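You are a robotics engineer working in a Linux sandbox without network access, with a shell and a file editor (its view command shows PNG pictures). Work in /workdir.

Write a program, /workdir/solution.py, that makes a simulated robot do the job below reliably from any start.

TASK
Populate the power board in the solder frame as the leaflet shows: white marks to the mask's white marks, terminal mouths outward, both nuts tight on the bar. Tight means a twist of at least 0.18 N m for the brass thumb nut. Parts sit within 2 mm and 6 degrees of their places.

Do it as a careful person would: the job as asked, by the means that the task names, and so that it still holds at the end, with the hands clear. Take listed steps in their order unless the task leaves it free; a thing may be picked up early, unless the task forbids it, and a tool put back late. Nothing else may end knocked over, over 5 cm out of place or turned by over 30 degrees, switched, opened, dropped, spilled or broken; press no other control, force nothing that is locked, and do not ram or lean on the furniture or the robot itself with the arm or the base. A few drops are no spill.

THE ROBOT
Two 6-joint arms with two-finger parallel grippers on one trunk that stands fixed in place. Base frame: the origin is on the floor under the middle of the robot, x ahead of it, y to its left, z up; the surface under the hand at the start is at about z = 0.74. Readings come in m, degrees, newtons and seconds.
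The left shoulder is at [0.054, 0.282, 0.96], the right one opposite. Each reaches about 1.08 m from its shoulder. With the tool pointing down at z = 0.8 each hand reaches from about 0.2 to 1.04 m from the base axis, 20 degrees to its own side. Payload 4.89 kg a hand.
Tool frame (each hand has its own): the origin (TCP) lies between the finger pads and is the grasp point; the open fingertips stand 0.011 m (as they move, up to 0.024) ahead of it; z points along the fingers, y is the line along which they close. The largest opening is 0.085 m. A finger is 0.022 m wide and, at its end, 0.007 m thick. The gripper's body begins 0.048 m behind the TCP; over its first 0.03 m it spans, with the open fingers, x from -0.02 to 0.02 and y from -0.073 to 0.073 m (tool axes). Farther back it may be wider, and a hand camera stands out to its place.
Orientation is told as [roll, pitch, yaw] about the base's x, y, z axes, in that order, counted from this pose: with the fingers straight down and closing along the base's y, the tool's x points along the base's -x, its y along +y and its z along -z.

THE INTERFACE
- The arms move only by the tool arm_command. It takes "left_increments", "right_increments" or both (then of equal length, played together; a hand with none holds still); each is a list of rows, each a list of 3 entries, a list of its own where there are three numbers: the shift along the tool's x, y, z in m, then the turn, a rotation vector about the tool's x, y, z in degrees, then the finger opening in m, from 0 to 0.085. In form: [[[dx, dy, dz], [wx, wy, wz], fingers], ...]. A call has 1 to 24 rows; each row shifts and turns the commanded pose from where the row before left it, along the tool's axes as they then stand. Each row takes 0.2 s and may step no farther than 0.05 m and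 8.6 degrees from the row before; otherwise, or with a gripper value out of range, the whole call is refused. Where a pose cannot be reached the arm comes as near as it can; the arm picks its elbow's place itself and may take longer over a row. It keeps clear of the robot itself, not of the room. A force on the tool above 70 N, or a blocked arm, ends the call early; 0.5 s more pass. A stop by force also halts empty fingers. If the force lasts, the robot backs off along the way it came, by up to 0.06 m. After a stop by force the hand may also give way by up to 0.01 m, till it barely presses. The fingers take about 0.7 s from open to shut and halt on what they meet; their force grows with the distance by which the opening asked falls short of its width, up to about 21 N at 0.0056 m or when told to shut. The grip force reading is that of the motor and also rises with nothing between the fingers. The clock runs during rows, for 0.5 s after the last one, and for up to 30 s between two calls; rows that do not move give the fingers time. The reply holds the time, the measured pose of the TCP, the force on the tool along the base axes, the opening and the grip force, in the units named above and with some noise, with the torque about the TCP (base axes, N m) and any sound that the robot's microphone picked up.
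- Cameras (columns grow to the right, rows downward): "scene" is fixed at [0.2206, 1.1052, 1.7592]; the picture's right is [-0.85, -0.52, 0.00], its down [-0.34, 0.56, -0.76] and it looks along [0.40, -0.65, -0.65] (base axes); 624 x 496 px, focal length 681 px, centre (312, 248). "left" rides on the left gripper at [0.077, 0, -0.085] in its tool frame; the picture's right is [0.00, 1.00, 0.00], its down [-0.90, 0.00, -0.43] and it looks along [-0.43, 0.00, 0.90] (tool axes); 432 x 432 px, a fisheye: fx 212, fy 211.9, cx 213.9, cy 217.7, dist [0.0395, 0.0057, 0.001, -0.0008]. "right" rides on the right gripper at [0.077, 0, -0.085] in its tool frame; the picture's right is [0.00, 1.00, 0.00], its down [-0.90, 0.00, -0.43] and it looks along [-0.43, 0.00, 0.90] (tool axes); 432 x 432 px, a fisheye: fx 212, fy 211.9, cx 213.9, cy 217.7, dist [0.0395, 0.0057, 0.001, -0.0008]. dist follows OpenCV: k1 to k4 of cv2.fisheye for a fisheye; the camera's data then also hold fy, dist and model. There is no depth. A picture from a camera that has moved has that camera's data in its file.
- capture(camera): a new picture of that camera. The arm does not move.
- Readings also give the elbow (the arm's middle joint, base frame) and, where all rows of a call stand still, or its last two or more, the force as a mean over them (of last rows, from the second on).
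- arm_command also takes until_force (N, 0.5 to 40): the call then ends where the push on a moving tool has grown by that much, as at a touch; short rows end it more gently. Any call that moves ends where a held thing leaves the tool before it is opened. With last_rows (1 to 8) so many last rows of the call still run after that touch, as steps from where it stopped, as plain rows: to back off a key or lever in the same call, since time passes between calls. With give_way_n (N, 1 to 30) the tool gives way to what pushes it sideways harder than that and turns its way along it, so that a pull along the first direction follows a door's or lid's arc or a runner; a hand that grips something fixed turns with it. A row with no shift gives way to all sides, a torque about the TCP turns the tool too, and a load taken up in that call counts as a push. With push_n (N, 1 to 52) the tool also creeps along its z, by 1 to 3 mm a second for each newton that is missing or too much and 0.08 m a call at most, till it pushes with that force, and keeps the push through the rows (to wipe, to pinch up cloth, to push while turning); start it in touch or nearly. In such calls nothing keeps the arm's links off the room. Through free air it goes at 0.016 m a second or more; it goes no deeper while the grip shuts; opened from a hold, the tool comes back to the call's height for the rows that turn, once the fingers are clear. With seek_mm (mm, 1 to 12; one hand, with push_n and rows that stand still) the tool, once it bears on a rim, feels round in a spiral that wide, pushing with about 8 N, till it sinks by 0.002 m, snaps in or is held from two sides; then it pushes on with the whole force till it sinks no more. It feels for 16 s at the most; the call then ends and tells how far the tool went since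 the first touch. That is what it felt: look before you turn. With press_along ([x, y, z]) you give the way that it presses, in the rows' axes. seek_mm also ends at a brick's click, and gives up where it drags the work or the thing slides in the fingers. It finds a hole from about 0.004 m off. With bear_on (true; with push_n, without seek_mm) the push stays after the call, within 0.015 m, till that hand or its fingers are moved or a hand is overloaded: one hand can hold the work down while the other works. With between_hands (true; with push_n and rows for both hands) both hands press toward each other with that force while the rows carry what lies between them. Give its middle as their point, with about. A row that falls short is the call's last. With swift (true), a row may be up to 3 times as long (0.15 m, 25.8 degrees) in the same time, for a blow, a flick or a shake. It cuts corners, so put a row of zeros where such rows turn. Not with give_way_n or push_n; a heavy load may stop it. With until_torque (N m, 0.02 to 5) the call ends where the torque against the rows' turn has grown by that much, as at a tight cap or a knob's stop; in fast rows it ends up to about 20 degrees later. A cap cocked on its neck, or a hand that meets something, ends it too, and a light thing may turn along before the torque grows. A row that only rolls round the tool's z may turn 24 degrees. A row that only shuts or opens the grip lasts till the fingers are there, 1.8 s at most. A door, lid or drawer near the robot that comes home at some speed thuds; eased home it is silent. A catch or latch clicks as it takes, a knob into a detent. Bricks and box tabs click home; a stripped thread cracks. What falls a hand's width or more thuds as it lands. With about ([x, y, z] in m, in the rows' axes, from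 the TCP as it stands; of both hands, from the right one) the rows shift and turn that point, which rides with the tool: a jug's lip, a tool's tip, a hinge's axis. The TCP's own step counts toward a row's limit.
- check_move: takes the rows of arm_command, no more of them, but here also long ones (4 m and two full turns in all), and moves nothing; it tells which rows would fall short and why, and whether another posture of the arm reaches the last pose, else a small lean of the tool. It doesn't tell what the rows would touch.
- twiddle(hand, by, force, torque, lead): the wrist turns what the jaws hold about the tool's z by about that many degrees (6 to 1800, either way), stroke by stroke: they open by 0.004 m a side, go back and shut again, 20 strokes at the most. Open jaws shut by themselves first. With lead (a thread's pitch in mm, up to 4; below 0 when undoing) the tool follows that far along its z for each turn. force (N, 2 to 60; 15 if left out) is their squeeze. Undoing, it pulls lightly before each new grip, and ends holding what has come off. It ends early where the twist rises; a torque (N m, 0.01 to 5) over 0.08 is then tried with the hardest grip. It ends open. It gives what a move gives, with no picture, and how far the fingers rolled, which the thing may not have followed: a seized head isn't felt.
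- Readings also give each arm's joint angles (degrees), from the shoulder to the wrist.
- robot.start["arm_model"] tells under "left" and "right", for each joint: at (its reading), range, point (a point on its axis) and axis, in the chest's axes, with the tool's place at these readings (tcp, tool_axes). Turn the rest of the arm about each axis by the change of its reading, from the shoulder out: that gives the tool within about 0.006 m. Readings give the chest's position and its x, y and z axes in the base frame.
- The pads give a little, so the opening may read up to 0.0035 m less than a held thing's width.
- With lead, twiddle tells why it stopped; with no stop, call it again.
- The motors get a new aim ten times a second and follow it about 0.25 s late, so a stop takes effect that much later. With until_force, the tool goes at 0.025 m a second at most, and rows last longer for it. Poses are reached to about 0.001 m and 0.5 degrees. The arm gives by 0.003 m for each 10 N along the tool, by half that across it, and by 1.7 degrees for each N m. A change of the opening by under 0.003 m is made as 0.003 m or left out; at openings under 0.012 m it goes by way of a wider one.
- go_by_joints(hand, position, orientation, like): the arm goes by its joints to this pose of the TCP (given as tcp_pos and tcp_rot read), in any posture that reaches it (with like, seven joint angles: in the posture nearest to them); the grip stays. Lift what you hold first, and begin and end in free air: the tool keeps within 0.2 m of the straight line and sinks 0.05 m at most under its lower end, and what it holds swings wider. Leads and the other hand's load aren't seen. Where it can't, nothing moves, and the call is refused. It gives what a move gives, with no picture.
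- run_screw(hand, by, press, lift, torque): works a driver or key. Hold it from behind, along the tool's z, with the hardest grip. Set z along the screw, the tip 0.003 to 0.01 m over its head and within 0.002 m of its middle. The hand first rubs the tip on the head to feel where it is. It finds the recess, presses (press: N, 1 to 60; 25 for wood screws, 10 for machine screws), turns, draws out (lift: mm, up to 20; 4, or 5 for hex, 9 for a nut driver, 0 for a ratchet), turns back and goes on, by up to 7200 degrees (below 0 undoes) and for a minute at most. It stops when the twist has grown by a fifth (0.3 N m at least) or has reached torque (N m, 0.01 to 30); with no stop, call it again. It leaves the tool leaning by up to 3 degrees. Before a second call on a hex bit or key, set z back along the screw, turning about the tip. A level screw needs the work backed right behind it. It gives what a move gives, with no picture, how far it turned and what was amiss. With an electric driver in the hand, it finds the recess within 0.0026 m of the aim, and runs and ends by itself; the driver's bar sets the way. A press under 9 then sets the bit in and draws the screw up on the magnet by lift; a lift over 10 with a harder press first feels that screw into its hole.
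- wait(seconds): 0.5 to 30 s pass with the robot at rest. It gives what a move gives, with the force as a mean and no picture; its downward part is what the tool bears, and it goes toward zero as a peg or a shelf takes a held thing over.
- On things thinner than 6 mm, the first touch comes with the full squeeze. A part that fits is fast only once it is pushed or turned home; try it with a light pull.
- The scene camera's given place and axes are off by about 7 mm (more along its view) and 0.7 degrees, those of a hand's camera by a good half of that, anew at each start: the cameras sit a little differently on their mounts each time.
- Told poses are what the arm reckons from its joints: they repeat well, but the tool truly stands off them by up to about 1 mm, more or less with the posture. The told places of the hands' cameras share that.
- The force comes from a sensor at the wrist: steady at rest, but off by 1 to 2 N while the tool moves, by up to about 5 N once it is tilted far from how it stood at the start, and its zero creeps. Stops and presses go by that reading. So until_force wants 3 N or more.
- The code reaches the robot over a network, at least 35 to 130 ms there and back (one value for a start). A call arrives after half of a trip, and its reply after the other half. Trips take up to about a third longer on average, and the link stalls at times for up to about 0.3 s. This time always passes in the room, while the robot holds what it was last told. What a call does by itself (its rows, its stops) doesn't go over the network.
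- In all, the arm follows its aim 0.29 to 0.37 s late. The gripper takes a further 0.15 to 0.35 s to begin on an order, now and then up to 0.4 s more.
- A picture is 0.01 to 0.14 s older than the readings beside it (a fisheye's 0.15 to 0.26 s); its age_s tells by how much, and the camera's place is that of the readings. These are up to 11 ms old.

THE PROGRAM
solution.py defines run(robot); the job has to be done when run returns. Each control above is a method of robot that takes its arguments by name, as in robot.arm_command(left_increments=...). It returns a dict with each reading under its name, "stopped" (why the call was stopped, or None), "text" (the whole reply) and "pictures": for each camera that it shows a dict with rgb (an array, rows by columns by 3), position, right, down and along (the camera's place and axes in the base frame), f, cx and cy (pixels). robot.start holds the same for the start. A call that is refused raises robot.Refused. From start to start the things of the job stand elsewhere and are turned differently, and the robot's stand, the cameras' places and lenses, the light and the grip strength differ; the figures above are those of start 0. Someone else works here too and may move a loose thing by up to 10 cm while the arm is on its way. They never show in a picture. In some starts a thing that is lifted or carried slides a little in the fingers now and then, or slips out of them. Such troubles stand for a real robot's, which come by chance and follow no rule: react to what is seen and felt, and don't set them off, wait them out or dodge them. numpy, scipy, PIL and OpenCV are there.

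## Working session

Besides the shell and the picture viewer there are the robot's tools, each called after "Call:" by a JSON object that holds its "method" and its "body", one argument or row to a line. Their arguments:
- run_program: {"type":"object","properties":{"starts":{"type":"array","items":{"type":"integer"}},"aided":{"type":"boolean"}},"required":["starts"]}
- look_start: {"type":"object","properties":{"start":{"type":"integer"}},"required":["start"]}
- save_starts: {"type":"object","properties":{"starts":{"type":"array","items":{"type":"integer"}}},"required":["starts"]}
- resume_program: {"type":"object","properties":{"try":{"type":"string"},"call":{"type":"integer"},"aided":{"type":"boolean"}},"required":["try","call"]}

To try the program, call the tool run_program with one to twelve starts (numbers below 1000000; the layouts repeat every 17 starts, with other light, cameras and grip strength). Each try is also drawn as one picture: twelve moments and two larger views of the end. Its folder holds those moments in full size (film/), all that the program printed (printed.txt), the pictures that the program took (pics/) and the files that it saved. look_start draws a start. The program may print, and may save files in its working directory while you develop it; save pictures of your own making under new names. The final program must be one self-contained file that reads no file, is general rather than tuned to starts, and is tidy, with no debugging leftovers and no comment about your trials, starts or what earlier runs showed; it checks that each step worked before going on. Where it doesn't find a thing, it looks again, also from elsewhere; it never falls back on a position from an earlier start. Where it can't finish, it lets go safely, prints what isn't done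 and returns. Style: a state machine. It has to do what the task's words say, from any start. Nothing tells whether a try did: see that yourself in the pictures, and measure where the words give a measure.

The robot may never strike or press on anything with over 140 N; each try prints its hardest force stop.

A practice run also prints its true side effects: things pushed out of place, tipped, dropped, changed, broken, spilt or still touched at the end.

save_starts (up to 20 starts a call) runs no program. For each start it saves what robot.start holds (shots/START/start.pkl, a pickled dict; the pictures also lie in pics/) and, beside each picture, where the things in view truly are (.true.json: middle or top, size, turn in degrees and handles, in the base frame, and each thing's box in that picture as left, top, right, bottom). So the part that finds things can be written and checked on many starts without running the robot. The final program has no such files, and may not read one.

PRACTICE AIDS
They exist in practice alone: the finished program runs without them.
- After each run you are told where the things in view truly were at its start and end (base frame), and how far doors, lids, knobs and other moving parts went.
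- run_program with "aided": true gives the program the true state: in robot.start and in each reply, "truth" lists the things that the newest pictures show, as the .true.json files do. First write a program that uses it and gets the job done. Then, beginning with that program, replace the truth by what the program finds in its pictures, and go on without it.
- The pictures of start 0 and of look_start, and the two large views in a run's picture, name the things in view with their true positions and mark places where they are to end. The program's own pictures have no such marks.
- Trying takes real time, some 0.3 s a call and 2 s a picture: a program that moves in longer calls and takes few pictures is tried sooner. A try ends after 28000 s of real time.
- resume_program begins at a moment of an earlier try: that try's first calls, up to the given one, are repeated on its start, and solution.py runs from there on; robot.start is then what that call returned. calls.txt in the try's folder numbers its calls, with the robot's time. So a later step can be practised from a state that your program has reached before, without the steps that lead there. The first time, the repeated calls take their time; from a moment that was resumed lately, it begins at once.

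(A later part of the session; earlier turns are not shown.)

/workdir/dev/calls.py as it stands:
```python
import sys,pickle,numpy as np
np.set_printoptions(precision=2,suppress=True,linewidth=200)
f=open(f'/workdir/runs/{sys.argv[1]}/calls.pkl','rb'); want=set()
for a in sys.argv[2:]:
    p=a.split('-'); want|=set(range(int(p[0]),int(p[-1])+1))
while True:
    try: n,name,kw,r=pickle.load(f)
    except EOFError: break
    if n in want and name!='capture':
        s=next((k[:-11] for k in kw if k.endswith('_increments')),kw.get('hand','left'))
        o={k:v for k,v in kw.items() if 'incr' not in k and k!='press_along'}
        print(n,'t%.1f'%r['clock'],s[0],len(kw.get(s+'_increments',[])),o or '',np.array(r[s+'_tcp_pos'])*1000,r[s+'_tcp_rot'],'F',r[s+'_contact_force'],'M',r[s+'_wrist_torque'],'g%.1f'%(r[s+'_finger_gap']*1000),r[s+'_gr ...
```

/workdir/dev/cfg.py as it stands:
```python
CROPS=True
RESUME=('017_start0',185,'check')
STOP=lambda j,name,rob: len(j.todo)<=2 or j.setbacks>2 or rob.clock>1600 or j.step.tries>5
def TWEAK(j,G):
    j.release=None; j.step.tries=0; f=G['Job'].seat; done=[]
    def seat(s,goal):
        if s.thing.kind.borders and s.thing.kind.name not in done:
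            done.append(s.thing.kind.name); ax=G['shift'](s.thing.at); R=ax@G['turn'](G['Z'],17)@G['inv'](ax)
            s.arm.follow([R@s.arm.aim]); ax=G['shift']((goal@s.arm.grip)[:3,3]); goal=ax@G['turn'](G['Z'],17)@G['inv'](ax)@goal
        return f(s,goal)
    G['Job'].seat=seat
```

```bash
cd /workdir && cat src/f_world.py; cat dev/harness.py dev/lg.sh
```

```text
# ---------------------------------------------------------------- what is known of the table

ROUGH, FINE, SEATED = 4 * MM, 0.8 * MM, 0.2 * MM
FARTHEST = 1.1
LARGE = {FRAME: 1, BOARD: 1, MASK: 1, BAR: 1, FOAM: 2}


class Thing:
    """One thing on the table; doubt is how far off its pose may be, seat its pose in the frame once it is put in."""

    def __init__(self, kind, T, doubt=ROUGH):
        self.kind, self.T, self.doubt = kind, T, doubt
        self.seat, self.merit, self.sureness = None, 1.0, 0.0

    @property
    def at(self):
        return self.T[:3, 3]

    def bodies(self):
        return [put(self.T, solid) for solid in self.kind.solids]

    def distance(self, point):
        """How far its outline, seen from above, is from a point (below 0 inside)."""
        rim = put(self.T, self.kind.corners)[:, :2].astype(np.float32)
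        return -cv2.pointPolygonTest(rim[hull_order(rim)], tuple(np.float64(point[:2])), True)


def level(T, height):
    return flat(T[0, 3], T[1, 3], TABLE + height, yaw_of(T))


def views_of(point, views, count=4):
    """The nearest views that show this point."""
    shown = [view for view in views if view.clear(view.project(np.array([point])))[0]
             and unit(point - view.eye) @ view.T[:3, 2] > 0.6]
    return sorted(shown, key=lambda view: np.linalg.norm(view.eye - point))[:count]


class World:
    def __init__(self):
        self.things = []
        self.table = np.ones(CHART_SHAPE, bool)
        self.leaflet = shift(9, 0, 0)

    def all(self, kind):
        return [thing for thing in self.things if thing.kind is kind]

    def loose_parts(self):
        return [thing for thing in self.things if thing.kind in PARTS and thing.seat is None]

    @property
    def frame(self):
        return self.all(FRAME)[0]

    def fit_frame(self, views, rough=False):
        """Refit the frame, by its mask once that is in, and carry along what sits in it; False if it is not there."""
        guide = next((mask for mask in self.all(MASK) if mask.seat is not None), self.frame)
        seat = np.eye(4) if guide.seat is None else guide.seat
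        guide.T = level(guide.T, seat[2, 3])
        if self.fit_large(guide, views, rough) < 0.5:
            return False
        self.move_frame(guide.T @ inv(seat))
        return True

    def move_frame(self, T):
        self.frame.T = T
        for thing in self.things:
            if thing.seat is not None:
                thing.T = T @ thing.seat

    def heights(self, things):
        """A chart of the height of these things' tops."""
        image = np.zeros(CHART_SHAPE, np.float32)
        for body in sorted((body for thing in things for body in thing.bodies()), key=lambda body: body[:, 2].max()):
            paint(image, np.eye(4), body, float(body[:, 2].max() - TABLE))
        return image

    def ground(self):
        """A chart of the height of the plates that a part may lie on."""
        image = self.heights([thing for thing in self.things if thing.kind in LARGE])
        return cv2.morphologyEx(np.minimum(image, MASK_TOP * MM), cv2.MORPH_OPEN, disc(0.006))

    def leaflet_room(self, points):
        """How far points are from the leaning leaflet."""
        p = put(inv(self.leaflet), points)
        return np.maximum.reduce([abs(p[..., 0]) - LEAFLET_WIDTH * MM / 2, p[..., 2] - LEAFLET_HEIGHT * MM,
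                                  p[..., 2] * LEAFLET_RUN / LEAFLET_HEIGHT - p[..., 1]])

    def unhidden(self, views, point, skip=None):
        """The views, with all that may stand between the camera and a small thing at this point marked as blocked."""
        walls = []
        for thing in self.things:
            if thing is not skip and thing.distance(point) < 0.07:
                for body in thing.bodies():
                    planes = ConvexHull(body).equations
                    walls.append((body, planes[np.argmax(planes @ [*point, 1])]))
        return [view.without([body for body, wall in walls if wall @ [*view.eye, 1] < 0]) for view in views]

    def uncovered(self, views, large):
        """The views, with all that stands higher than a large thing's plate marked as blocked."""
        plate = TABLE if large.kind is FRAME else large.bodies()[0][:, 2].max()
        bodies = [body for thing in self.things if thing is not large and large.distance(thing.at) < 0.05
                  for body in thing.bodies() if body[:, 2].max() > plate]
        return [view.without(bodies) for view in views]

    def map_table(self, views):
        """Find the foot of the leaflet, and the cells of the chart that are table top in front of it."""
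        bare = cv2.morphologyEx((chart(views, 0.0, "table") > 0).astype(np.uint8), cv2.MORPH_OPEN, disc(0.002))
        _, labels, stats, _ = cv2.connectedComponentsWithStats(cv2.morphologyEx(bare, cv2.MORPH_CLOSE, disc(0.006)))
        top = labels == 1 + np.argmax(stats[1:, cv2.CC_STAT_AREA])
        self.table = cv2.fillConvexPoly(np.zeros_like(bare), cv2.convexHull(cv2.findNonZero(bare * top)), 1)
        white = np.where(self.table, chart(views, 0.0, "white"), -1).astype(np.float32)
        T, score = match_shape(white, [slab(LEAFLET_WIDTH, 24, 0, 1, (0, 12)) * MM],
                               [slab(LEAFLET_WIDTH + 50, 36, 0, 1, (0, 6)) * MM], np.arange(-130, -49, 2))
        if score > 0.25:
            self.leaflet = T
        self.table = (self.table > 0) & (self.leaflet_room(chart_points(0.0)) > 0.002)

    def fit_large(self, thing, views, rough=False):
        """Fit a large thing that lies level; returns the share of its edges that agree."""
        views = self.uncovered(views, thing)
        play, reaches_px = (0.005, (8, 5, 3, 2, 1.5)) if rough else (0.002, (4, 3, 2, 1.5))
        T, share = refine(thing.kind, thing.T, views, (play, play, 0.0005), (0.003, 0.003, 0.03), reaches_px)
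        if share >= 0.5:
            thing.T = T
        return share

    def fit_loose(self, thing, views):
        """Fit a large thing that may have come to lie on something; False if it is not there."""
        share = self.fit_large(thing, views, True)
        T, free_share = refine(thing.kind, thing.T, self.uncovered(views, thing), 0.006, 0.08, (12, 8, 5, 3, 2, 1.5))
        if free_share > max(share + 0.08, 0.5):
            thing.T, share = T, free_share
        thing.T, thing.doubt = orient(thing.kind, thing.T, views, 0.2)[0], FINE
        return share >= 0.5

    def in_window(self, thing):
        """Does a part reach down into the mask?"""
        return thing.kind in PARTS and put(thing.T, np.vstack(thing.kind.solids))[:, 2].min() < TABLE + 16 * MM and any(
            mask.seat is not None and mask.distance(thing.at) < -0.008 for mask in self.all(MASK))

    def outline_views(self, views, thing):
        """The views, with all that may hide a part's outline marked as blocked."""
        views, sunk = self.unhidden(views, thing.at, thing), put(thing.T, np.vstack(thing.kind.solids))
        sunk[:, 2] = np.minimum(sunk[:, 2], TABLE + (MASK_TOP - 1) * MM)
        return [view.without([sunk], 0) for view in views] if self.in_window(thing) else views

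    def confirm(self, thing, view):
        """Is the thing still where it was seen? Its place is set right by this one view."""
        views = self.uncovered([view], thing) if thing.kind in LARGE else self.outline_views([view], thing)
        T, share = refine(thing.kind, thing.T, views, (MM, MM, 0.3 * MM), (0.005, 0.005, 0.02))
        if share < 0.5 or outline_gap(thing.kind, T, thing.T) > 3.5 * MM:
            return False
        thing.T = T
        return thing.kind in LARGE or likeness(thing.kind, T, views)[0] > 0.05

    def fit_sunk(self, thing, views):
        """Fit a part that stands or hangs in a window; False if it is not there."""
        kind, outlines = thing.kind, self.outline_views(views, thing)
        T, share = refine(kind, thing.T, outlines, (0.3 * MM, 0.3 * MM, 3 * MM), 0.025, (6, 4, 3, 2, 1.5))
        leans = [(0, 0)] + [(12, way) for way in range(0, 360, 60)]
        for lift, (lean, way) in product((3, 7) if share < 0.6 and len(views) > 1 else (), leans):
            start = nudged(thing.T, np.r_[0, 0, lift * MM, np.radians(lean) * around(float(way))])
            other, more = refine(kind, start, outlines, 2 * MM, 0.1)
            T, share = (other, more - 0.12) if more - 0.12 > share else (T, share)
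        if share < 0.45 or likeness(kind, T, outlines).mean() < 0:
            return False
        thing.T, thing.sureness = orient(kind, T, self.unhidden(views, thing.at, thing))
        return True

    def misplacement(self, thing, seat, views):
        """How far (m) and by how many degrees the views show the thing off this pose in the frame, or None."""
        kind = thing.kind
        thing.T = self.frame.T @ seat
        if not self.fit_frame(views) and kind is not MASK:
            return None
        goal = thing.T = self.frame.T @ seat
        if kind in LARGE:
            T, share = refine(kind, goal, self.uncovered(views, thing), 1.5 * MM, (0.03, 0.02, 0.01), (6, 4, 3, 2, 1.5))
            if share < 0.45:
                return None
            thing.T, thing.sureness = T, 9.0
        elif not self.fit_sunk(thing, views):
            return None
        return apart(thing.T, goal), min(angle_between(thing.T @ turn(Z, yaw), goal) for yaw in kind.alike)

    def find_large(self, kind, views, height=0.0):
        """Look for the things of a large kind on the whole table."""
        self.things = [thing for thing in self.things if thing.kind is not kind]
        evidence = chart(views, height + kind.solids[0][:, 2].max() - kind.bottom, kind.colour)
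        evidence = np.where(self.table, evidence, -1).astype(np.float32)
        for _ in range(LARGE[kind]):
            T, score = match_flat(kind, evidence)
            if score < 0.25:
                break
            paint(evidence, T, kind.corners, -1.0)
            near = views_of(T[:3, 3], views) or views
            rivals = [Thing(kind, raised(T, height) @ half) for half in kind.turns]
            shares = [self.fit_large(thing, near, True) for thing in rivals]
            thing = rivals[int(np.argmax(shares))]
            thing.T = orient(kind, thing.T, near)[0]
            self.things.append(thing)

    def fit_part(self, thing, views):
        """Refit a part where it was last seen; False if the pictures do not all show it there."""
        views = self.outline_views(views_of(thing.at, views, 5), thing)
        if not views:
            return True
        T, share = refine(thing.kind, thing.T, views, thing.doubt + MM, 60 * thing.doubt, (3, 2, 1.5))
        if share < 0.55 or likeness(thing.kind, T, views).min() < 0.15:
            return False
        thing.T = T
        return True

    def identify(self, colour, point, views, doubt):
        """The part of this colour that best explains what shows near a point, or None."""
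        views = self.unhidden(views_of(point, views), point)
        if len(views) < 2:
            return None
        ground = self.ground()
        floor, ground = (float(image[chart_cells(point)]) for image in (ground, cv2.dilate(ground, disc(0.016))))
        fits = [(*locate_part(kind, views, point, floor, ground), kind) for kind in PARTS
                if kind.shades[0] == colour or kind is PURPLE and colour == "black"]
        T, merit, kind = max(fits, key=lambda fit: fit[1])
        if merit < (1.0 if doubt == FINE else 0.92):
            return None
        thing = Thing(kind, T, doubt)
        thing.merit = merit
        thing.T, thing.sureness = orient(kind, T, views)
        return thing

    def spots(self, views, colour, centre, radius):
        """The middles of the patches within the radius that have this colour and no known cause."""
        ground = self.ground() + 0.008
        points = chart_points(ground)
        area = (np.linalg.norm(points[..., :2] - centre[:2], axis=2) < radius) & (points[..., 0] < FARTHEST)
        known = [body for thing in self.things if thing.distance(centre) < radius + 0.05
                 for body, shade in zip(thing.bodies(), thing.kind.shades)
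                 if thing.kind in PARTS or set(shade.split()) & set(colour.split())]
        evidence = chart([view.without(known, 3) for view in views], ground, colour)
        smooth = cv2.GaussianBlur(((evidence > 0) & area & self.table).astype(np.float32), (0, 0), 2.8)
        peaks = (smooth > 0.45) & (smooth >= cv2.dilate(smooth, disc(0.014)))
        return points[peaks][np.argsort(-smooth[peaks])]

    def find_parts(self, views, centre, radius, close=0.0):
        """Add the parts that show within the radius and are not known yet; the views are close-ups up to close."""
        for colour in dict.fromkeys(kind.colour for kind in (FILM, PURPLE, TRANSFORMER, NUT, CHOKE, BIG, TERMINAL)):
            for point in self.spots(views, colour, centre, radius):
                if all(thing.distance(point) > 0.004 for thing in self.things if thing.kind in PARTS):
                    doubt = FINE if np.linalg.norm((point - centre)[:2]) < close else ROUGH
                    thing = self.identify(colour.split()[0], point, views, doubt)
                    self.things += [thing] if thing else []

    def renew(self, views, centre, close):
        """Bring the loose parts near a point up to date from close-ups of it."""
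        for thing in self.loose_parts():
            if np.linalg.norm((thing.at - centre)[:2]) < close and not (thing.doubt == FINE and self.fit_part(thing, views)):
                self.things.remove(thing)
        self.find_parts(views, centre, close + 0.07, close + 0.01)


class Relief:
    """For each height near a place: how far each spot is from the things that stand that high."""

    STEP, HALF, FAR = 0.5 * MM, 320, 12 * MM

    def __init__(self, world, centre, skip=None):
        self.world, self.corner = world, centre[:2] - self.HALF * self.STEP
        blocks = sorted(((body[:, 2].max() + thing.doubt + MM, body, thing.doubt) for thing in world.things
                         if thing is not skip and thing.distance(centre) < 0.17 for body in thing.bodies()),
                        key=lambda item: -item[0])
        layers = [np.full((2 * self.HALF,) * 2, self.FAR, np.float16)]
        for _, body, doubt in blocks:
            cells = ((body[:, :2] - self.corner) / self.STEP)[:, ::-1]
            free = np.ones(layers[0].shape, np.uint8)
            cv2.fillPoly(free, [np.round(cells[hull_order(cells)] * 8).astype(np.int32)], 0, shift=3)
            room = cv2.distanceTransform(free, cv2.DIST_L2, 5) * self.STEP - doubt
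            layers.append(np.minimum(layers[-1], np.minimum(room, self.FAR).astype(np.float16)))
        self.layers = np.array(layers + [-layers[0]])
        self.depths = -np.array([top for top, _, _ in blocks] + [TABLE + 0.8 * MM])

    def room(self, tools, points):
        """For a stack of tool poses, the least room beside these points of the tool."""
        p = points.astype(np.float32) @ tools[:, :3, :3].transpose(0, 2, 1).astype(np.float32)
        p += tools[:, None, :3, 3]
        cells = np.clip((p[..., :2] - self.corner) / self.STEP + 0.5, 0, 2 * self.HALF - 1).astype(np.int32)
        room = self.layers[np.searchsorted(self.depths, -p[..., 2]), cells[..., 0], cells[..., 1]].min(1)
        return np.minimum(room, self.world.leaflet_room(p[:, ::3]).min(1) - 0.008)
# dev harness: records replies, logs states, snapshots the job. MODE in /workdir/dev/cfg.py
import io, os, builtins, traceback, zlib
exec(open('/workdir/dev/base.py').read())
CFG={}; exec(open('/workdir/dev/cfg.py').read(),CFG)
KINDS={k.name:k for k in list(PARTS)+list(LARGE)}
CLS=dict(Job=Job,Arm=Arm,World=World,Thing=Thing,Step=Step,Grips=Grips,View=View)
def _mk(n): return CLS[n].__new__(CLS[n])
class Pk(pickle.Pickler):
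    def persistent_id(s,o):
        if isinstance(o,Kind): return ('kind',o.name)
        if isinstance(o,Rec): return ('robot',)
        if isinstance(o,type) and o.__name__ in CLS: return ('cls',o.__name__)
        if o is _mk: return ('mk',)
    def reducer_override(s,o):
        if type(o).__name__ in CLS and not isinstance(o,type): return _mk,(type(o).__name__,),o.__dict__
        return NotImplemented
def dumps(o): b=io.BytesIO(); Pk(b).dump(o); return zlib.compress(b.getvalue(),1)
def loads(b,robot):
    u=pickle.Unpickler(io.BytesIO(zlib.decompress(b))); u.persistent_load=lambda p: KINDS[p[1]] if p[0]=='kind' else robot if p[0]=='robot' else _mk if p[0]=='mk' else CLS[p[1]]
    return u.load()
class Stop(BaseException): pass
class Refused_(Exception): pass
class Rec:
    def __init__(s,robot,n=0,replay=None):
        s.r,s.n,s.replay=robot,n,replay; s.clock=(robot.start['clock'] if robot else 0); s.truth={}
        s.start=robot.start if robot else replay[0][2]; s.Refused=robot.Refused if robot else Refused_
        s.f=open('calls.pkl','wb') if robot else None
        if robot: s.keep('start',{},s.start)
    def keep(s,name,kw,r):
        r=dict(r); r['pictures']={k:dict(p,rgb=cv2.imencode('.png',np.ascontiguousarray(p['rgb']))[1]) for k,p in (r.get('pictures') or {}).items() if name=='capture'}
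        pickle.dump((s.n,name,kw,r),s.f); s.f.flush()
    def call(s,name,kw):
        if s.replay:
            if s.n+1 not in s.replay or s.replay[s.n+1][0]!=name: raise Stop('diverged at %d'%(s.n+1))
            s.n+=1; r=dict(s.replay[s.n][2]); r['pictures']={k:dict(p,rgb=cv2.imdecode(p['rgb'],1)) for k,p in r['pictures'].items()}
        else:
            r=getattr(s.r,name)(**kw); s.n+=1; s.keep(name,kw,r)
        s.clock=r.get('clock',s.clock); s.last=r
        for t in r.get('truth') or []: s.truth[t['name'],tuple(np.round(t['centre'],2))]=t
        side=[k[:-11] for k in kw if k.endswith('_increments')]
        snd=[l for l in r['text'].split('\n') if 'sound' in l.lower() or 'hear' in l.lower() or 'microph' in l.lower()]
        if side and (r['stopped'] or snd): log('    #%d %s %s F%s %s %s'%(s.n,side[0],{k:v for k,v in kw.items() if 'incr' not in k and k!='press_along'},r[side[0]+'_contact_force'],(r['stopped'] or '')[:170].replace('stopped in ',''),snd or ''))
        return r
    def __getattr__(s,name):
        if name.startswith('__'): raise AttributeError(name)
        return lambda **kw: s.call(name,kw)
LOG=[None]; _print=builtins.print
def log(*a): _print(*a,file=LOG[0],flush=True)
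print=log
def mm(v): return (np.array(v)*1000).round(1)
def six(T): return np.r_[T[:3,3]*1000,np.degrees(cv2.Rodrigues(T[:3,:3])[0].ravel())].round(1)
def tilt(T): return round(float(np.degrees(np.arccos(np.clip(abs(T[2,2]),0,1)))))
def show(t): return '%s@%s z%s x%s m%.2f s%.1f'%(t.kind.name,mm(t.at).round(),t.T[:3,2].round(2),t.T[:3,0].round(2),t.merit,t.sureness)
CROPS=[]
def hook(cls,name,after):
    f=getattr(cls,name)
    def g(self,*a,**k):
        pre=copy.copy(getattr(a[0],'T',None)) if a and isinstance(a[0],Thing) else copy.copy(getattr(self,'grip',None))
        r=f(self,*a,**k); after(self,a,r,pre); return r
    setattr(cls,name,g)
def crop(views,T,kind,text,tools=None):
    if CFG.get('CROPS'):
        for i,v in enumerate(views):
            P=T if tools is None else tools[i]
            CROPS.append(zoom(v,P[:3,3],.065 if kind in PARTS else .3,CFG.get('SIZE',200),[(P,kind.edges+kind.borders)],put(P,[[-.008,0,kind.top]]),True,text))
def h_grip(a,args,r,pre):
    d=a.grip@inv(pre); log('    fit_grip',a.side,len(args[0]),'share %.2f'%r[0],'move',mm(a.grip[:3,3]-pre[:3,3]),six(d)[3:],'off',mm(r[1]),'gap',mm(a.gap))
    crop(args[0],None,a.held.kind,'grip #%d %.2f'%(a.robot.n,r[0]),[v.tool@a.grip if v.arm is a else shift(r[1])@a.held.T for v in args[0]])
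hook(Arm,'fit_grip',h_grip)
hook(Arm,'feel',lambda a,args,r,pre: log('    feel short %.1f'%(r*1000),*args[1:]))
hook(Arm,'shut',lambda a,args,r,pre: log('    shut',r,'gap',mm(a.gap),'width',mm(args[1]),'F',a.force))
hook(World,'confirm',lambda w,a,r,pre:(log('    confirm',r,mm(a[0].at-pre[:3,3])),crop([a[1]],a[0].T,a[0].kind,'confirm %s'%r)))
hook(World,'misplacement',lambda w,a,r,pre:(log('    sits',len(a[2]),r and '%.1fmm %.1fdeg'%(r[0]*1000,r[1]),six(a[0].T@inv(w.frame.T@a[1]))[3:],mm(a[0].at-(w.frame.T@a[1])[:3,3]),'s%.2f'%a[0].sureness),crop(a[2],a[0].T,a[0].kind,'sits')))
hook(World,'fit_large',lambda w,a,r,pre: log('    fit_large',a[0].kind.name,len(a[1]),'%.2f'%r,mm(a[0].at-pre[:3,3]),'yaw %.2f'%wrap(yaw_of(a[0].T)-yaw_of(pre))))
hook(World,'identify',lambda w,a,r,pre:(log('    identify',a[0],mm(a[1][:2]),r and show(r)),r and a[3]==FINE and crop(views_of(a[1],a[2]),r.T,r.kind,'id %.2f s%.1f'%(r.merit,r.sureness))))
hook(Job,'seat',lambda j,a,r,pre: log('    seat',r,'off',mm((j.arm.T-a[0])[:3,3]),'F',j.arm.force,'tilt',tilt(j.arm.T)))
hook(Job,'plan',lambda j,a,r,pre: r=='pick' and log('    plan',j.arm.side,'tilt',tilt(j.thing.T@j.grip.tools[0]),'w',mm(j.grip.widths),'merit',j.grip.merits.round(2),'spot',None if j.spot is None else mm(j.spot[:3,3])))
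hook(Job,'calibrate',lambda j,a,r,pre: log('    mounts',*[(six(x.mount),x.cast) for x in j.arms.values()],'leaflet',mm(j.world.leaflet[:3,3]),'station',j.station,*['\n      '+show(t) for t in j.world.things if t.kind in LARGE]))
STATES='calibrate survey find_frame choose look plan pick look_again carry inspect hand_over put_in check straighten put_aside set_down tighten find_dropped recover finish'.split()+CFG.get('MORE',[])
SNAP=[None]; COUNT={}
def wrap_state(name):
    f=getattr(Job,name)
    def g(j):
        rob=j.arms['left'].robot; COUNT[name]=COUNT.get(name,0)+1
        if SNAP[0]: pickle.dump((rob.n,name,dumps(j)),SNAP[0]); SNAP[0].flush()
        if CFG.get('STOP') and CFG['STOP'](j,name,rob): raise Stop('stop rule')
        log('#%d t%.0f %s %s%s'%(rob.n,rob.clock,name.upper(),j.thing.kind.name if j.thing and name!='choose' else j.todo and j.step.kind.name,' (aside)'*j.aside))
        return f(j)
    setattr(Job,name,g)
for _n in STATES: wrap_state(_n)
def stream(p):
    f=open(p,'rb')
    while True:
        try: yield pickle.load(f)
        except EOFError: return
def snapshot(rundir,n,robot,state=None):
    return loads([b for k,s,b in stream(f'/workdir/runs/{rundir}/snaps.pkl') if k==n and state in(None,s)][0],robot)
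def drive(j):
    try: j.run()
    except Stop as e: log('STOP',e)
    except Exception: log(traceback.format_exc()); _print(traceback.format_exc()[-700:])
def run(robot):
    LOG[0]=open('log.txt','w'); SNAP[0]=open('snaps.pkl','wb'); t0=time.time(); c0=time.process_time()
    if robot.start['clock']>0.5:
        d,n,*s=CFG['RESUME']; rec=Rec(robot,n); j=snapshot(d,n,rec,*s)
        if CFG.get('TWEAK'): CFG['TWEAK'](j,globals())
    else: rec=Rec(robot); j=Job(rec)
    drive(j)
    if CROPS: pickle.dump([cv2.imencode('.png',c)[1] for c in CROPS],open('crops.pkl','wb'))
    _print('left',[s.kind.name for s in j.todo],'setbacks',j.setbacks,{k:v for k,v in COUNT.items() if k in('survey','find_frame','look_again','inspect','hand_over','put_aside','find_dropped','straighten','set_down')},'real %.0f cpu %.0f'%(time.time()-t0,time.process_time()-c0))
def replay(rundir,n=0,state=None):
    calls={k:(name,kw,r) for k,name,kw,r in stream(f'/workdir/runs/{rundir}/calls.pkl')}; calls[0]=calls[min(calls)]
    rec=Rec(None,n,calls); return snapshot(rundir,n,rec,state)
#!/bin/bash
# short log: lg.sh RUN [from-call] [to-call]
awk -v a=${2:-0} -v b=${3:-99999} '/^#/{n=substr($1,2)+0} n>=a&&n<=b' /workdir/runs/$1/log.txt | sed -E 's/ row [0-9]+ \((left|right) hand\): / /; s/the force on the tool changed by as much as was asked.*/touch/; s/; the commanded pose.*//; s/large capacitor/big/g; s/ capacitor//g; s/off \[0\. 0\. 0\.\] //; s/ +/ /g; s/\[ /[/g; s/ \]/]/g' | grep -v -E "until_force.*touch|CARRY|CHOOSE|LOOK_AGAIN|PLAN " | cut -c1-140
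```

```bash
cd /workdir && dev/lg.sh 019_start0 | grep -E "^#|seat|sits|feel|shut|Setback|thud|sound" | awk '{printf "%s;", $0} /^#/{printf "\n"}' | sed 's/ \+/ /g' | cut -c1-260 | head -150
```

```text
#185 t432 CHECK big;
 sits 3 0.8mm 2.8deg [0.3 -1.2 2.5] [0.2 -0. 0.7] s0.71;#191 t439 LOOK big;
#200 t458 PICK big;
 feel short -0.2; shut True gap 24.8 width 25.0 F [2.4 -0.8 1.6];#207 t479 HAND_OVER big;
 feel short -0.6 3.5; shut True gap 24.8 width 25.0 F [-1.3 -0.3 -2.1];#221 t502 SET_DOWN big;
#221 t502 PUT_ASIDE big;
 feel short 2.6 3.0;#227 t518 LOOK big;
#236 t544 PICK big;
 feel short -0.1; shut True gap 24.8 width 25.0 F [0.2 0.5 1.];#243 t555 HAND_OVER big;
 feel short -0.0 3.5; shut True gap 24.8 width 25.0 F [-1.9 -1.4 -1.2];#257 t578 PUT_IN big;
 feel short 5.8; feel short 5.8 8.0; feel short 5.8; feel short 6.0; feel short 5.9; feel short 6.0; feel short 5.9; feel short 1.6; seat True off [0.9 0.2 0.1] F [-0.2 -0.2 0.4] tilt 1;#277 t607 CHECK big;
 sits 3 1.2mm 2.7deg [1.2 -1.7 -1.7] [-0.2 -0.4 1.1] s0.78;#283 t615 LOOK film;
#291 t631 PICK film;
 feel short -0.2; shut True gap 26.8 width 27.0 F [-0.3 -0.8 -0.1];#299 t649 HAND_OVER film;
 feel short 0.2 3.5; shut True gap 12.0 width 12.0 F [0. -4.6 6.2];#313 t673 PUT_IN film;
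 feel short 1.6; seat True off [0.6 -0.1 0.1] F [-1.6 -0.9 6.5] tilt 45;#319 t685 CHECK film;
 sits 1 0.5mm 1.8deg [0.5 0.9 -1.4] [0.2 -0. 0.4] s0.44;#320 t685 LOOK film;
#328 t700 PICK film;
 feel short 0.1; shut True gap 26.8 width 27.0 F [1.2 0.6 1.3];#336 t716 HAND_OVER film;
 feel short 0.1 3.5; shut True gap 26.8 width 27.0 F [-2.1 -1.6 -1.8];#350 t739 PUT_IN film;
 feel short 0.5; seat True off [-0.4 -0.1 -1.] F [-0.3 -0.3 0.4] tilt 1;#357 t755 CHECK film;
 sits 1 1.5mm 0.9deg [0.4 0.5 -0.6] [0.2 -0. -1.5] s0.32;#358 t755 LOOK transformer;
#366 t770 PICK transformer;
 feel short 0.1; shut True gap 32.8 width 33.0 F [0.3 -0.3 -0.2];#373 t784 PUT_IN transformer;
 feel short 0.5; seat True off [-0.2 0.3 -1.] F [2. -1.5 2.] tilt 0;#379 t796 CHECK transformer;
 sits 1 1.0mm 0.9deg [-0.7 0.1 0.6] [0.1 -0.1 -1.] s0.79;#380 t796 LOOK purple;
#388 t807 LOOK purple;
#396 t818 LOOK purple;
#405 t845 PICK purple;
 feel short -0.4; shut True gap 17.9 width 18.0 F [1. 1.4 1.1];#412 t857 HAND_OVER purple;
#419 t872 HAND_OVER purple;
 feel short 0.4 3.5; shut True gap 17.9 width 18.0 F [-1.4 0.2 -1.4];#433 t896 PUT_IN purple;
#435 t899 PUT_IN purple;
#438 t908 PUT_IN purple;
 feel short 6.9; feel short 6.3 8.0; feel short 6.3; feel short 6.5; feel short 6.3; feel short 2.0; seat True off [0.6 -1.3 0.5] F [-0.1 -0.5 0.6] tilt 2;#455 t937 CHECK purple;
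 sits 3 1.3mm 5.9deg [-0.7 -0.3 5.9] [0.4 -0.6 1.1] s0.80;#462 t951 STRAIGHTEN purple;
 feel short -0.2; shut True gap 17.9 width 18.0 F [-0.3 -0.6 0.5];#469 t970 CHECK purple;
 sits 3 1.0mm 1.3deg [0.4 0.4 1.2] [0.4 -0.4 0.9] s0.81;#476 t983 SURVEY purple;
#509 t1038 LOOK purple;
#517 t1076 LOOK purple;
#533 t1103 PICK purple;
 feel short -0.3; shut True gap 17.9 width 18.0 F [1.6 -3.5 -0.4];#540 t1116 HAND_OVER purple;
 feel short 0.5 3.5; shut True gap 17.9 width 18.0 F [-1. -1. 5.5];#554 t1140 PUT_IN purple;
 feel short 7.7; feel short 2.7 8.0; seat True off [0.1 -0.1 1.2] F [-0.3 -1.4 6.6] tilt 28;#561 t1152 CHECK purple;
 sits 3 1.4mm 1.6deg [-0.3 -1.5 -0.7] [-0.2 -0.2 1.4] s0.85;#567 t1161 LOOK terminal;
#575 t1178 PICK terminal;
 feel short 0.6; shut True gap 24.1 width 24.0 F [0.9 1.5 2.];#582 t1192 HAND_OVER terminal;
 feel short -0.4 3.5; shut True gap 24.1 width 24.0 F [1.4 -1.8 -2.2];#596 t1216 SET_DOWN terminal;
#596 t1216 PUT_ASIDE terminal;
 feel short 131.6 3.0; #601 left {} F[2.9, -6.6, -4.0] ['heard: thud, thud'];#602 t1234 LOOK terminal;
#610 t1251 LOOK terminal;
#619 t1272 PICK terminal;
 feel short 0.1; shut True gap 24.1 width 24.0 F [0.7 1.5 1.3];#626 t1285 HAND_OVER terminal;
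 feel short 0.7 3.5; shut True gap 24.1 width 24.0 F [0.5 -2.4 -2.3];#640 t1309 PUT_IN terminal;
 feel short 6.3; feel short 6.1 8.0; seat True off [-1.2 -1.1 2.1] F [0.5 -0.9 -0.3] tilt 1;#648 t1336 CHECK terminal;
 sits 3 2.8mm 179.5deg [-2.7 179.5 -0.6] [0.5 -0.5 2.8] s0.62;#654 t1347 LOOK terminal;
#663 t1370 PICK terminal;
 feel short -0.2; shut True gap 24.1 width 24.0 F [1.6 1.5 2.4];#670 t1382 HAND_OVER terminal;
 feel short -0.3 3.5; shut False gap 17.2 width 15.0 F [-0.1 -4.7 -1.7];#682 t1406 INSPECT terminal;
#690 t1421 HAND_OVER terminal;
 feel short 0.3 3.5; shut True gap 15.2 width 15.0 F [2.1 -4. -2.2];#704 t1444 PUT_IN terminal;
#706 t1447 HAND_OVER terminal;
#713 t1463 SET_DOWN terminal;
#713 t1463 PUT_ASIDE terminal;
 feel short 3.6 3.0;#719 t1477 LOOK terminal;
#738 t1520 PICK terminal;
 feel short -0.3; shut True gap 15.2 width 15.0 F [1.3 1.6 1.];#745 t1531 HAND_OVER terminal;
 feel short -0.7 3.5; shut True gap 24.1 width 24.0 F [-1.7 -0.9 -1.5];#759 t1555 SET_DOWN terminal;
#759 t1555 PUT_ASIDE terminal;
 feel short 2.2 3.0;
```

View /workdir/runs/019_start0/film.png

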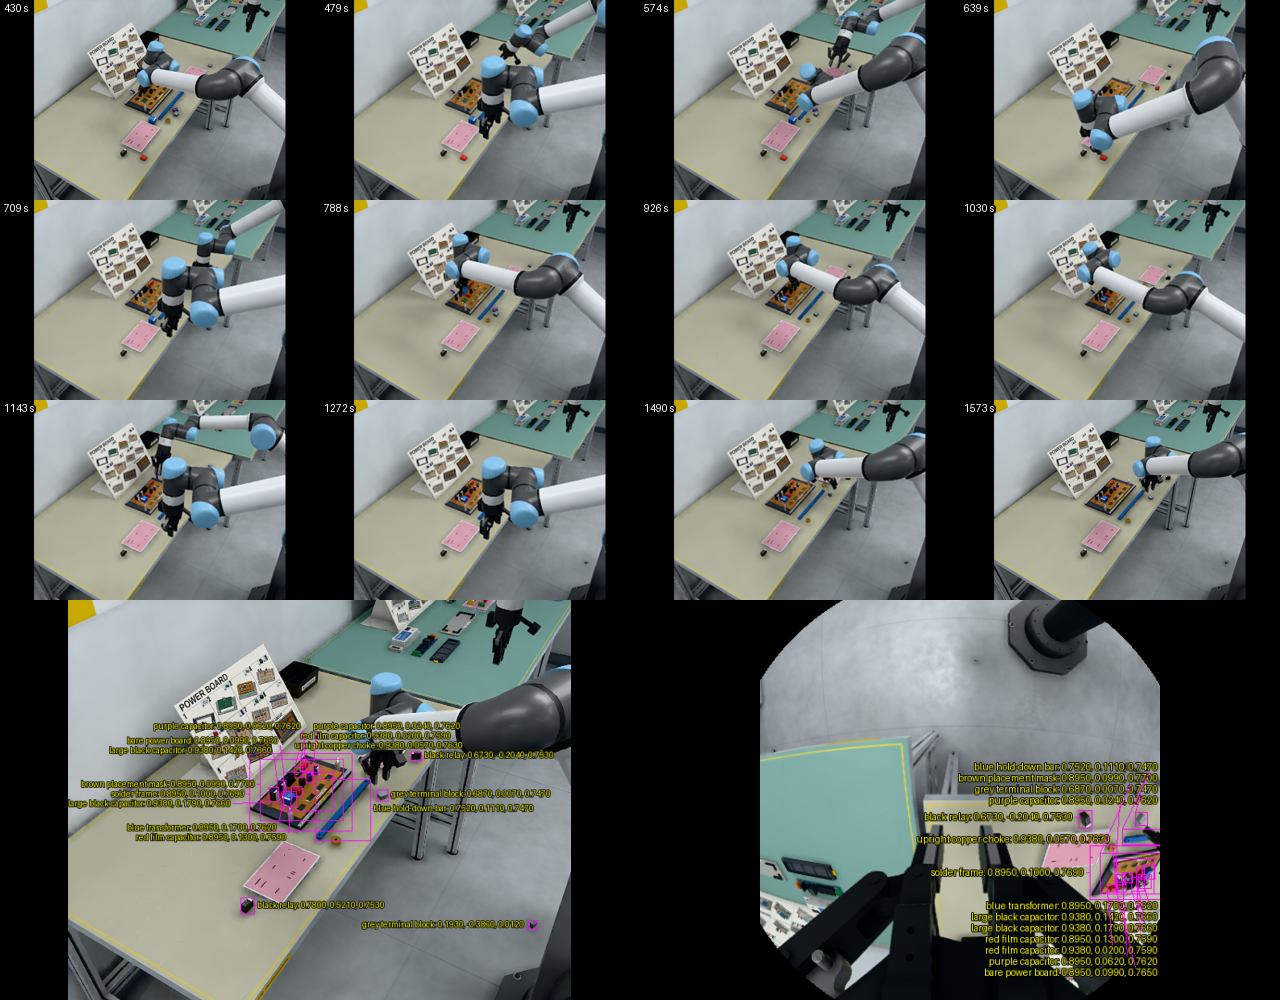

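```bash
cd /workdir && dev/lg.sh 019_start0 567 770 | cut -c1-150 | head -150; python3 dev/calls.py 019_start0 596-602
```

```text
#567 t1161 LOOK terminal
 identify grey [716. -344.] terminal@[718. -345. 747.] z[0.99 -0.1 0.01] x[0.1 0.99 0.] m1.80 s1.3
 plan right tilt 1 w [24.] merit [1.4] spot None
#575 t1178 PICK terminal
 confirm True [-0.2 -0.2 -0.1]
 feel short 0.6
 shut True gap 24.1 width 24.0 F [0.9 1.5 2.]
 fit_grip right 1 share 1.00 move [-1. 0.1 0.2] [0.2 1.1 -0.3] gap 24.1
#582 t1192 HAND_OVER terminal
 fit_grip right 2 share 1.00 move [-0.1 0. -0.] [0. -0. -0.] off [0. 0.5 0.5] gap 24.1
 feel short -0.4 3.5
 shut True gap 24.1 width 24.0 F [1.4 -1.8 -2.2]
 fit_grip left 2 share 0.99 move [0.2 0. 1.] [90. -1.2 0.6] off [-0.2 0.4 -0.4] gap 24.1
#596 t1216 SET_DOWN terminal
#596 t1216 PUT_ASIDE terminal
 fit_grip left 1 share 0.85 move [-0. -0.7 0.4] [8.8 125.3 -124.] gap 24.1
 #599 left {} F[3.4, -6.6, -4.2] the arm was blocked (forearm on something outside)
 #600 left {'until_force': 3.0} F[2.7, -6.5, -4.0] the arm was blocked (forearm on something outside)
 feel short 131.6 3.0
 #601 left {} F[2.9, -6.6, -4.0] ['heard: thud, thud']
#602 t1234 LOOK terminal
#610 t1251 LOOK terminal
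 identify grey [694. 170.] terminal@[695. 170. 747.] z[1. -0.08 -0.] x[0.08 1. -0.] m1.82 s0.9
 plan right tilt 0 w [24.] merit [1.4] spot None
#619 t1272 PICK terminal
 confirm True [-0.7 -1.2 -0.1]
 feel short 0.1
 shut True gap 24.1 width 24.0 F [0.7 1.5 1.3]
 fit_grip right 1 share 1.00 move [-0.2 0. -0.2] [0. -0.2 -0.] gap 24.1
#626 t1285 HAND_OVER terminal
 fit_grip right 2 share 1.00 move [-0. 0. 0.1] [-0. 0.2 -0.] off [-0. -0.3 -0.8] gap 24.1
 feel short 0.7 3.5
 shut True gap 24.1 width 24.0 F [0.5 -2.4 -2.3]
 fit_grip left 2 share 0.91 move [-1.1 0. 0.3] [0. -0.1 0.2] off [-0.3 -0.5 0.9] gap 24.1
#640 t1309 PUT_IN terminal
 fit_grip left 1 share 0.96 move [-0. -0. -0.] [-0.2 0. -180.] gap 24.1
 fit_large mask 1 0.91 [0.5 1.2 0.4] yaw 0.52
 feel short 6.3
 feel short 6.1 8.0
 #646 left {'push_n': 8, 'seek_mm': 3} F[0.5, -0.9, -0.3] it sank and bears again, or is held from two sides
 seat True off [-1.2 -1.1 2.1] F [0.5 -0.9 -0.3] tilt 1
#648 t1336 CHECK terminal
 fit_large mask 3 0.58 [0.7 -0.2 0.] yaw 0.05
 sits 3 2.8mm 179.5deg [-2.7 179.5 -0.6] [0.5 -0.5 2.8] s0.62
#654 t1347 LOOK terminal
 plan right tilt 30 w [24.] merit [1.49] spot None
#663 t1370 PICK terminal
 confirm True [-1.5 -0.7 -0.3]
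 feel short -0.2
 shut True gap 24.1 width 24.0 F [1.6 1.5 2.4]
 fit_grip right 1 share 0.70 move [0.9 -0.2 1.9] [65.1 -126.3 107.3] gap 24.1
#670 t1382 HAND_OVER terminal
 fit_grip right 2 share 0.57 move [0.8 -0.6 -0.6] [0.1 0.6 -0.] off [-0.5 -0.4 0.3] gap 24.1
 feel short -0.3 3.5
 shut False gap 17.2 width 15.0 F [-0.1 -4.7 -1.7]
#682 t1406 INSPECT terminal
 fit_grip right 2 share 0.75 move [-1.6 0.1 1.] [-0. 14.1 -0.4] off [-0.6 -2.3 -0.3] gap 24.1
#690 t1421 HAND_OVER terminal
 fit_grip right 2 share 0.77 move [0.3 -0.1 -0.8] [0.1 -2.3 0.3] off [-0.6 -0.3 0.1] gap 24.1
 feel short 0.3 3.5
 shut True gap 15.2 width 15.0 F [2.1 -4. -2.2]
 fit_grip left 2 share 0.82 move [-0. 0. 0.] [0. -0. 0.] off [1.2 0. -0.6] gap 15.2
#704 t1444 PUT_IN terminal
 fit_grip left 1 share 0.97 move [-0. -0. -0.] [126.9 -0. 127.7] gap 15.2
 fit_large mask 1 0.87 [-0. -0.6 0.1] yaw 0.03
#706 t1447 HAND_OVER terminal
 fit_grip left 2 share 0.82 move [0.1 -0. 0.1] [-0. 90.1 0.] off [0.2 0.4 -0.7] gap 15.2
#713 t1463 SET_DOWN terminal
#713 t1463 PUT_ASIDE terminal
 fit_grip left 1 share 0.97 move [-0. -0. -0.] [-0. -0. 0.] gap 15.2
 feel short 3.6 3.0
#719 t1477 LOOK terminal
 identify grey [698. -10.] terminal@[701. -10. 752.] z[0. -0. -1.] x[1. -0.02 0.] m1.62 s0.0
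 plan right tilt 9 w [15.] merit [1.41] spot None
#738 t1520 PICK terminal
 confirm True [-0.7 -1.4 -0.]
 feel short -0.3
 shut True gap 15.2 width 15.0 F [1.3 1.6 1.]
 fit_grip right 1 share 1.00 move [-0.1 -0. -0.1] [0. -0.2 0.] gap 15.2
#745 t1531 HAND_OVER terminal
 fit_grip right 2 share 1.00 move [-0.6 -0. 0.5] [-0.3 -5.2 0.] off [0.2 0. -0.3] gap 15.2
 feel short -0.7 3.5
 shut True gap 24.1 width 24.0 F [-1.7 -0.9 -1.5]
 fit_grip left 2 share 0.94 move [-0.1 -0. -0.1] [-0.5 -0. 180.] off [-0. -0. -0.2] gap 24.1
#759 t1555 SET_DOWN terminal
#759 t1555 PUT_ASIDE terminal
 fit_grip left 1 share 0.98 move [-0.1 -0. -0.] [0. -0.2 -0.] gap 24.1
 feel short 2.2 3.0
STOP stop rule
596 t1216.1 r 14  [ 550.5 -480.8  999.1] [0.4, -0.2, 0.0] F [1.1, 1.4, 1.2] M [-0.19, 0.16, 0.01] g32.0 0.0 
597 t1222.6 l 16  [701.8   0.1 849.4] [0.2, 0.9, -0.1] F [0.0, -0.6, -0.7] M [0.1, 0.01, -0.03] g24.1 20.5 
599 t1228.2 l 22  [685.8  20.4 882. ] [86.0, -17.4, -154.1] F [3.4, -6.6, -4.2] M [-0.42, -0.14, -0.05] g24.1 20.6 the arm was blocked (forearm on something outside); the commanded pose is now the measured the left forearm leant on something, up to 71 N= hardest press of base, trunk or arm so far=48 N stops so far=1 stopped in row 21 (left hand)=the arm was blocked (forearm on something outside); the commanded pose is now the measured one
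600 t1230.6 l 24 {'until_force': 3.0} [677.2  20.8 880.8] [86.7, -15.4, -156.0] F [2.7, -6.5, -4.0] M [-0.42, -0.14, 0.03] g24.1 20.6 the arm was blocked (forearm on something outside); the commanded pose is now the measured the left forearm leant on something, up to 75 N= hardest press of base, trunk or arm so far=73 N stops so far=2 stopped in row 6 (left hand)=the arm was blocked (forearm on something outside); the commanded pose is now the measured one
601 t1232.1 l 2  [677.6  20.9 881. ] [86.7, -15.4, -156.0] F [2.9, -6.6, -4.0] M [-0.44, -0.12, 0.02] g31.2 0.0  heard=thud, thud hardest press of base, trunk or arm so far=73 N stops so far=2
602 t1233.5 l 4  [665.   48.1 882.2] [86.8, -15.4, -156.0] F [2.9, -6.9, -3.9] M [-0.43, -0.13, 0.03] g31.2 0.0  hardest press of base, trunk or arm so far=73 N stops so far=2
```

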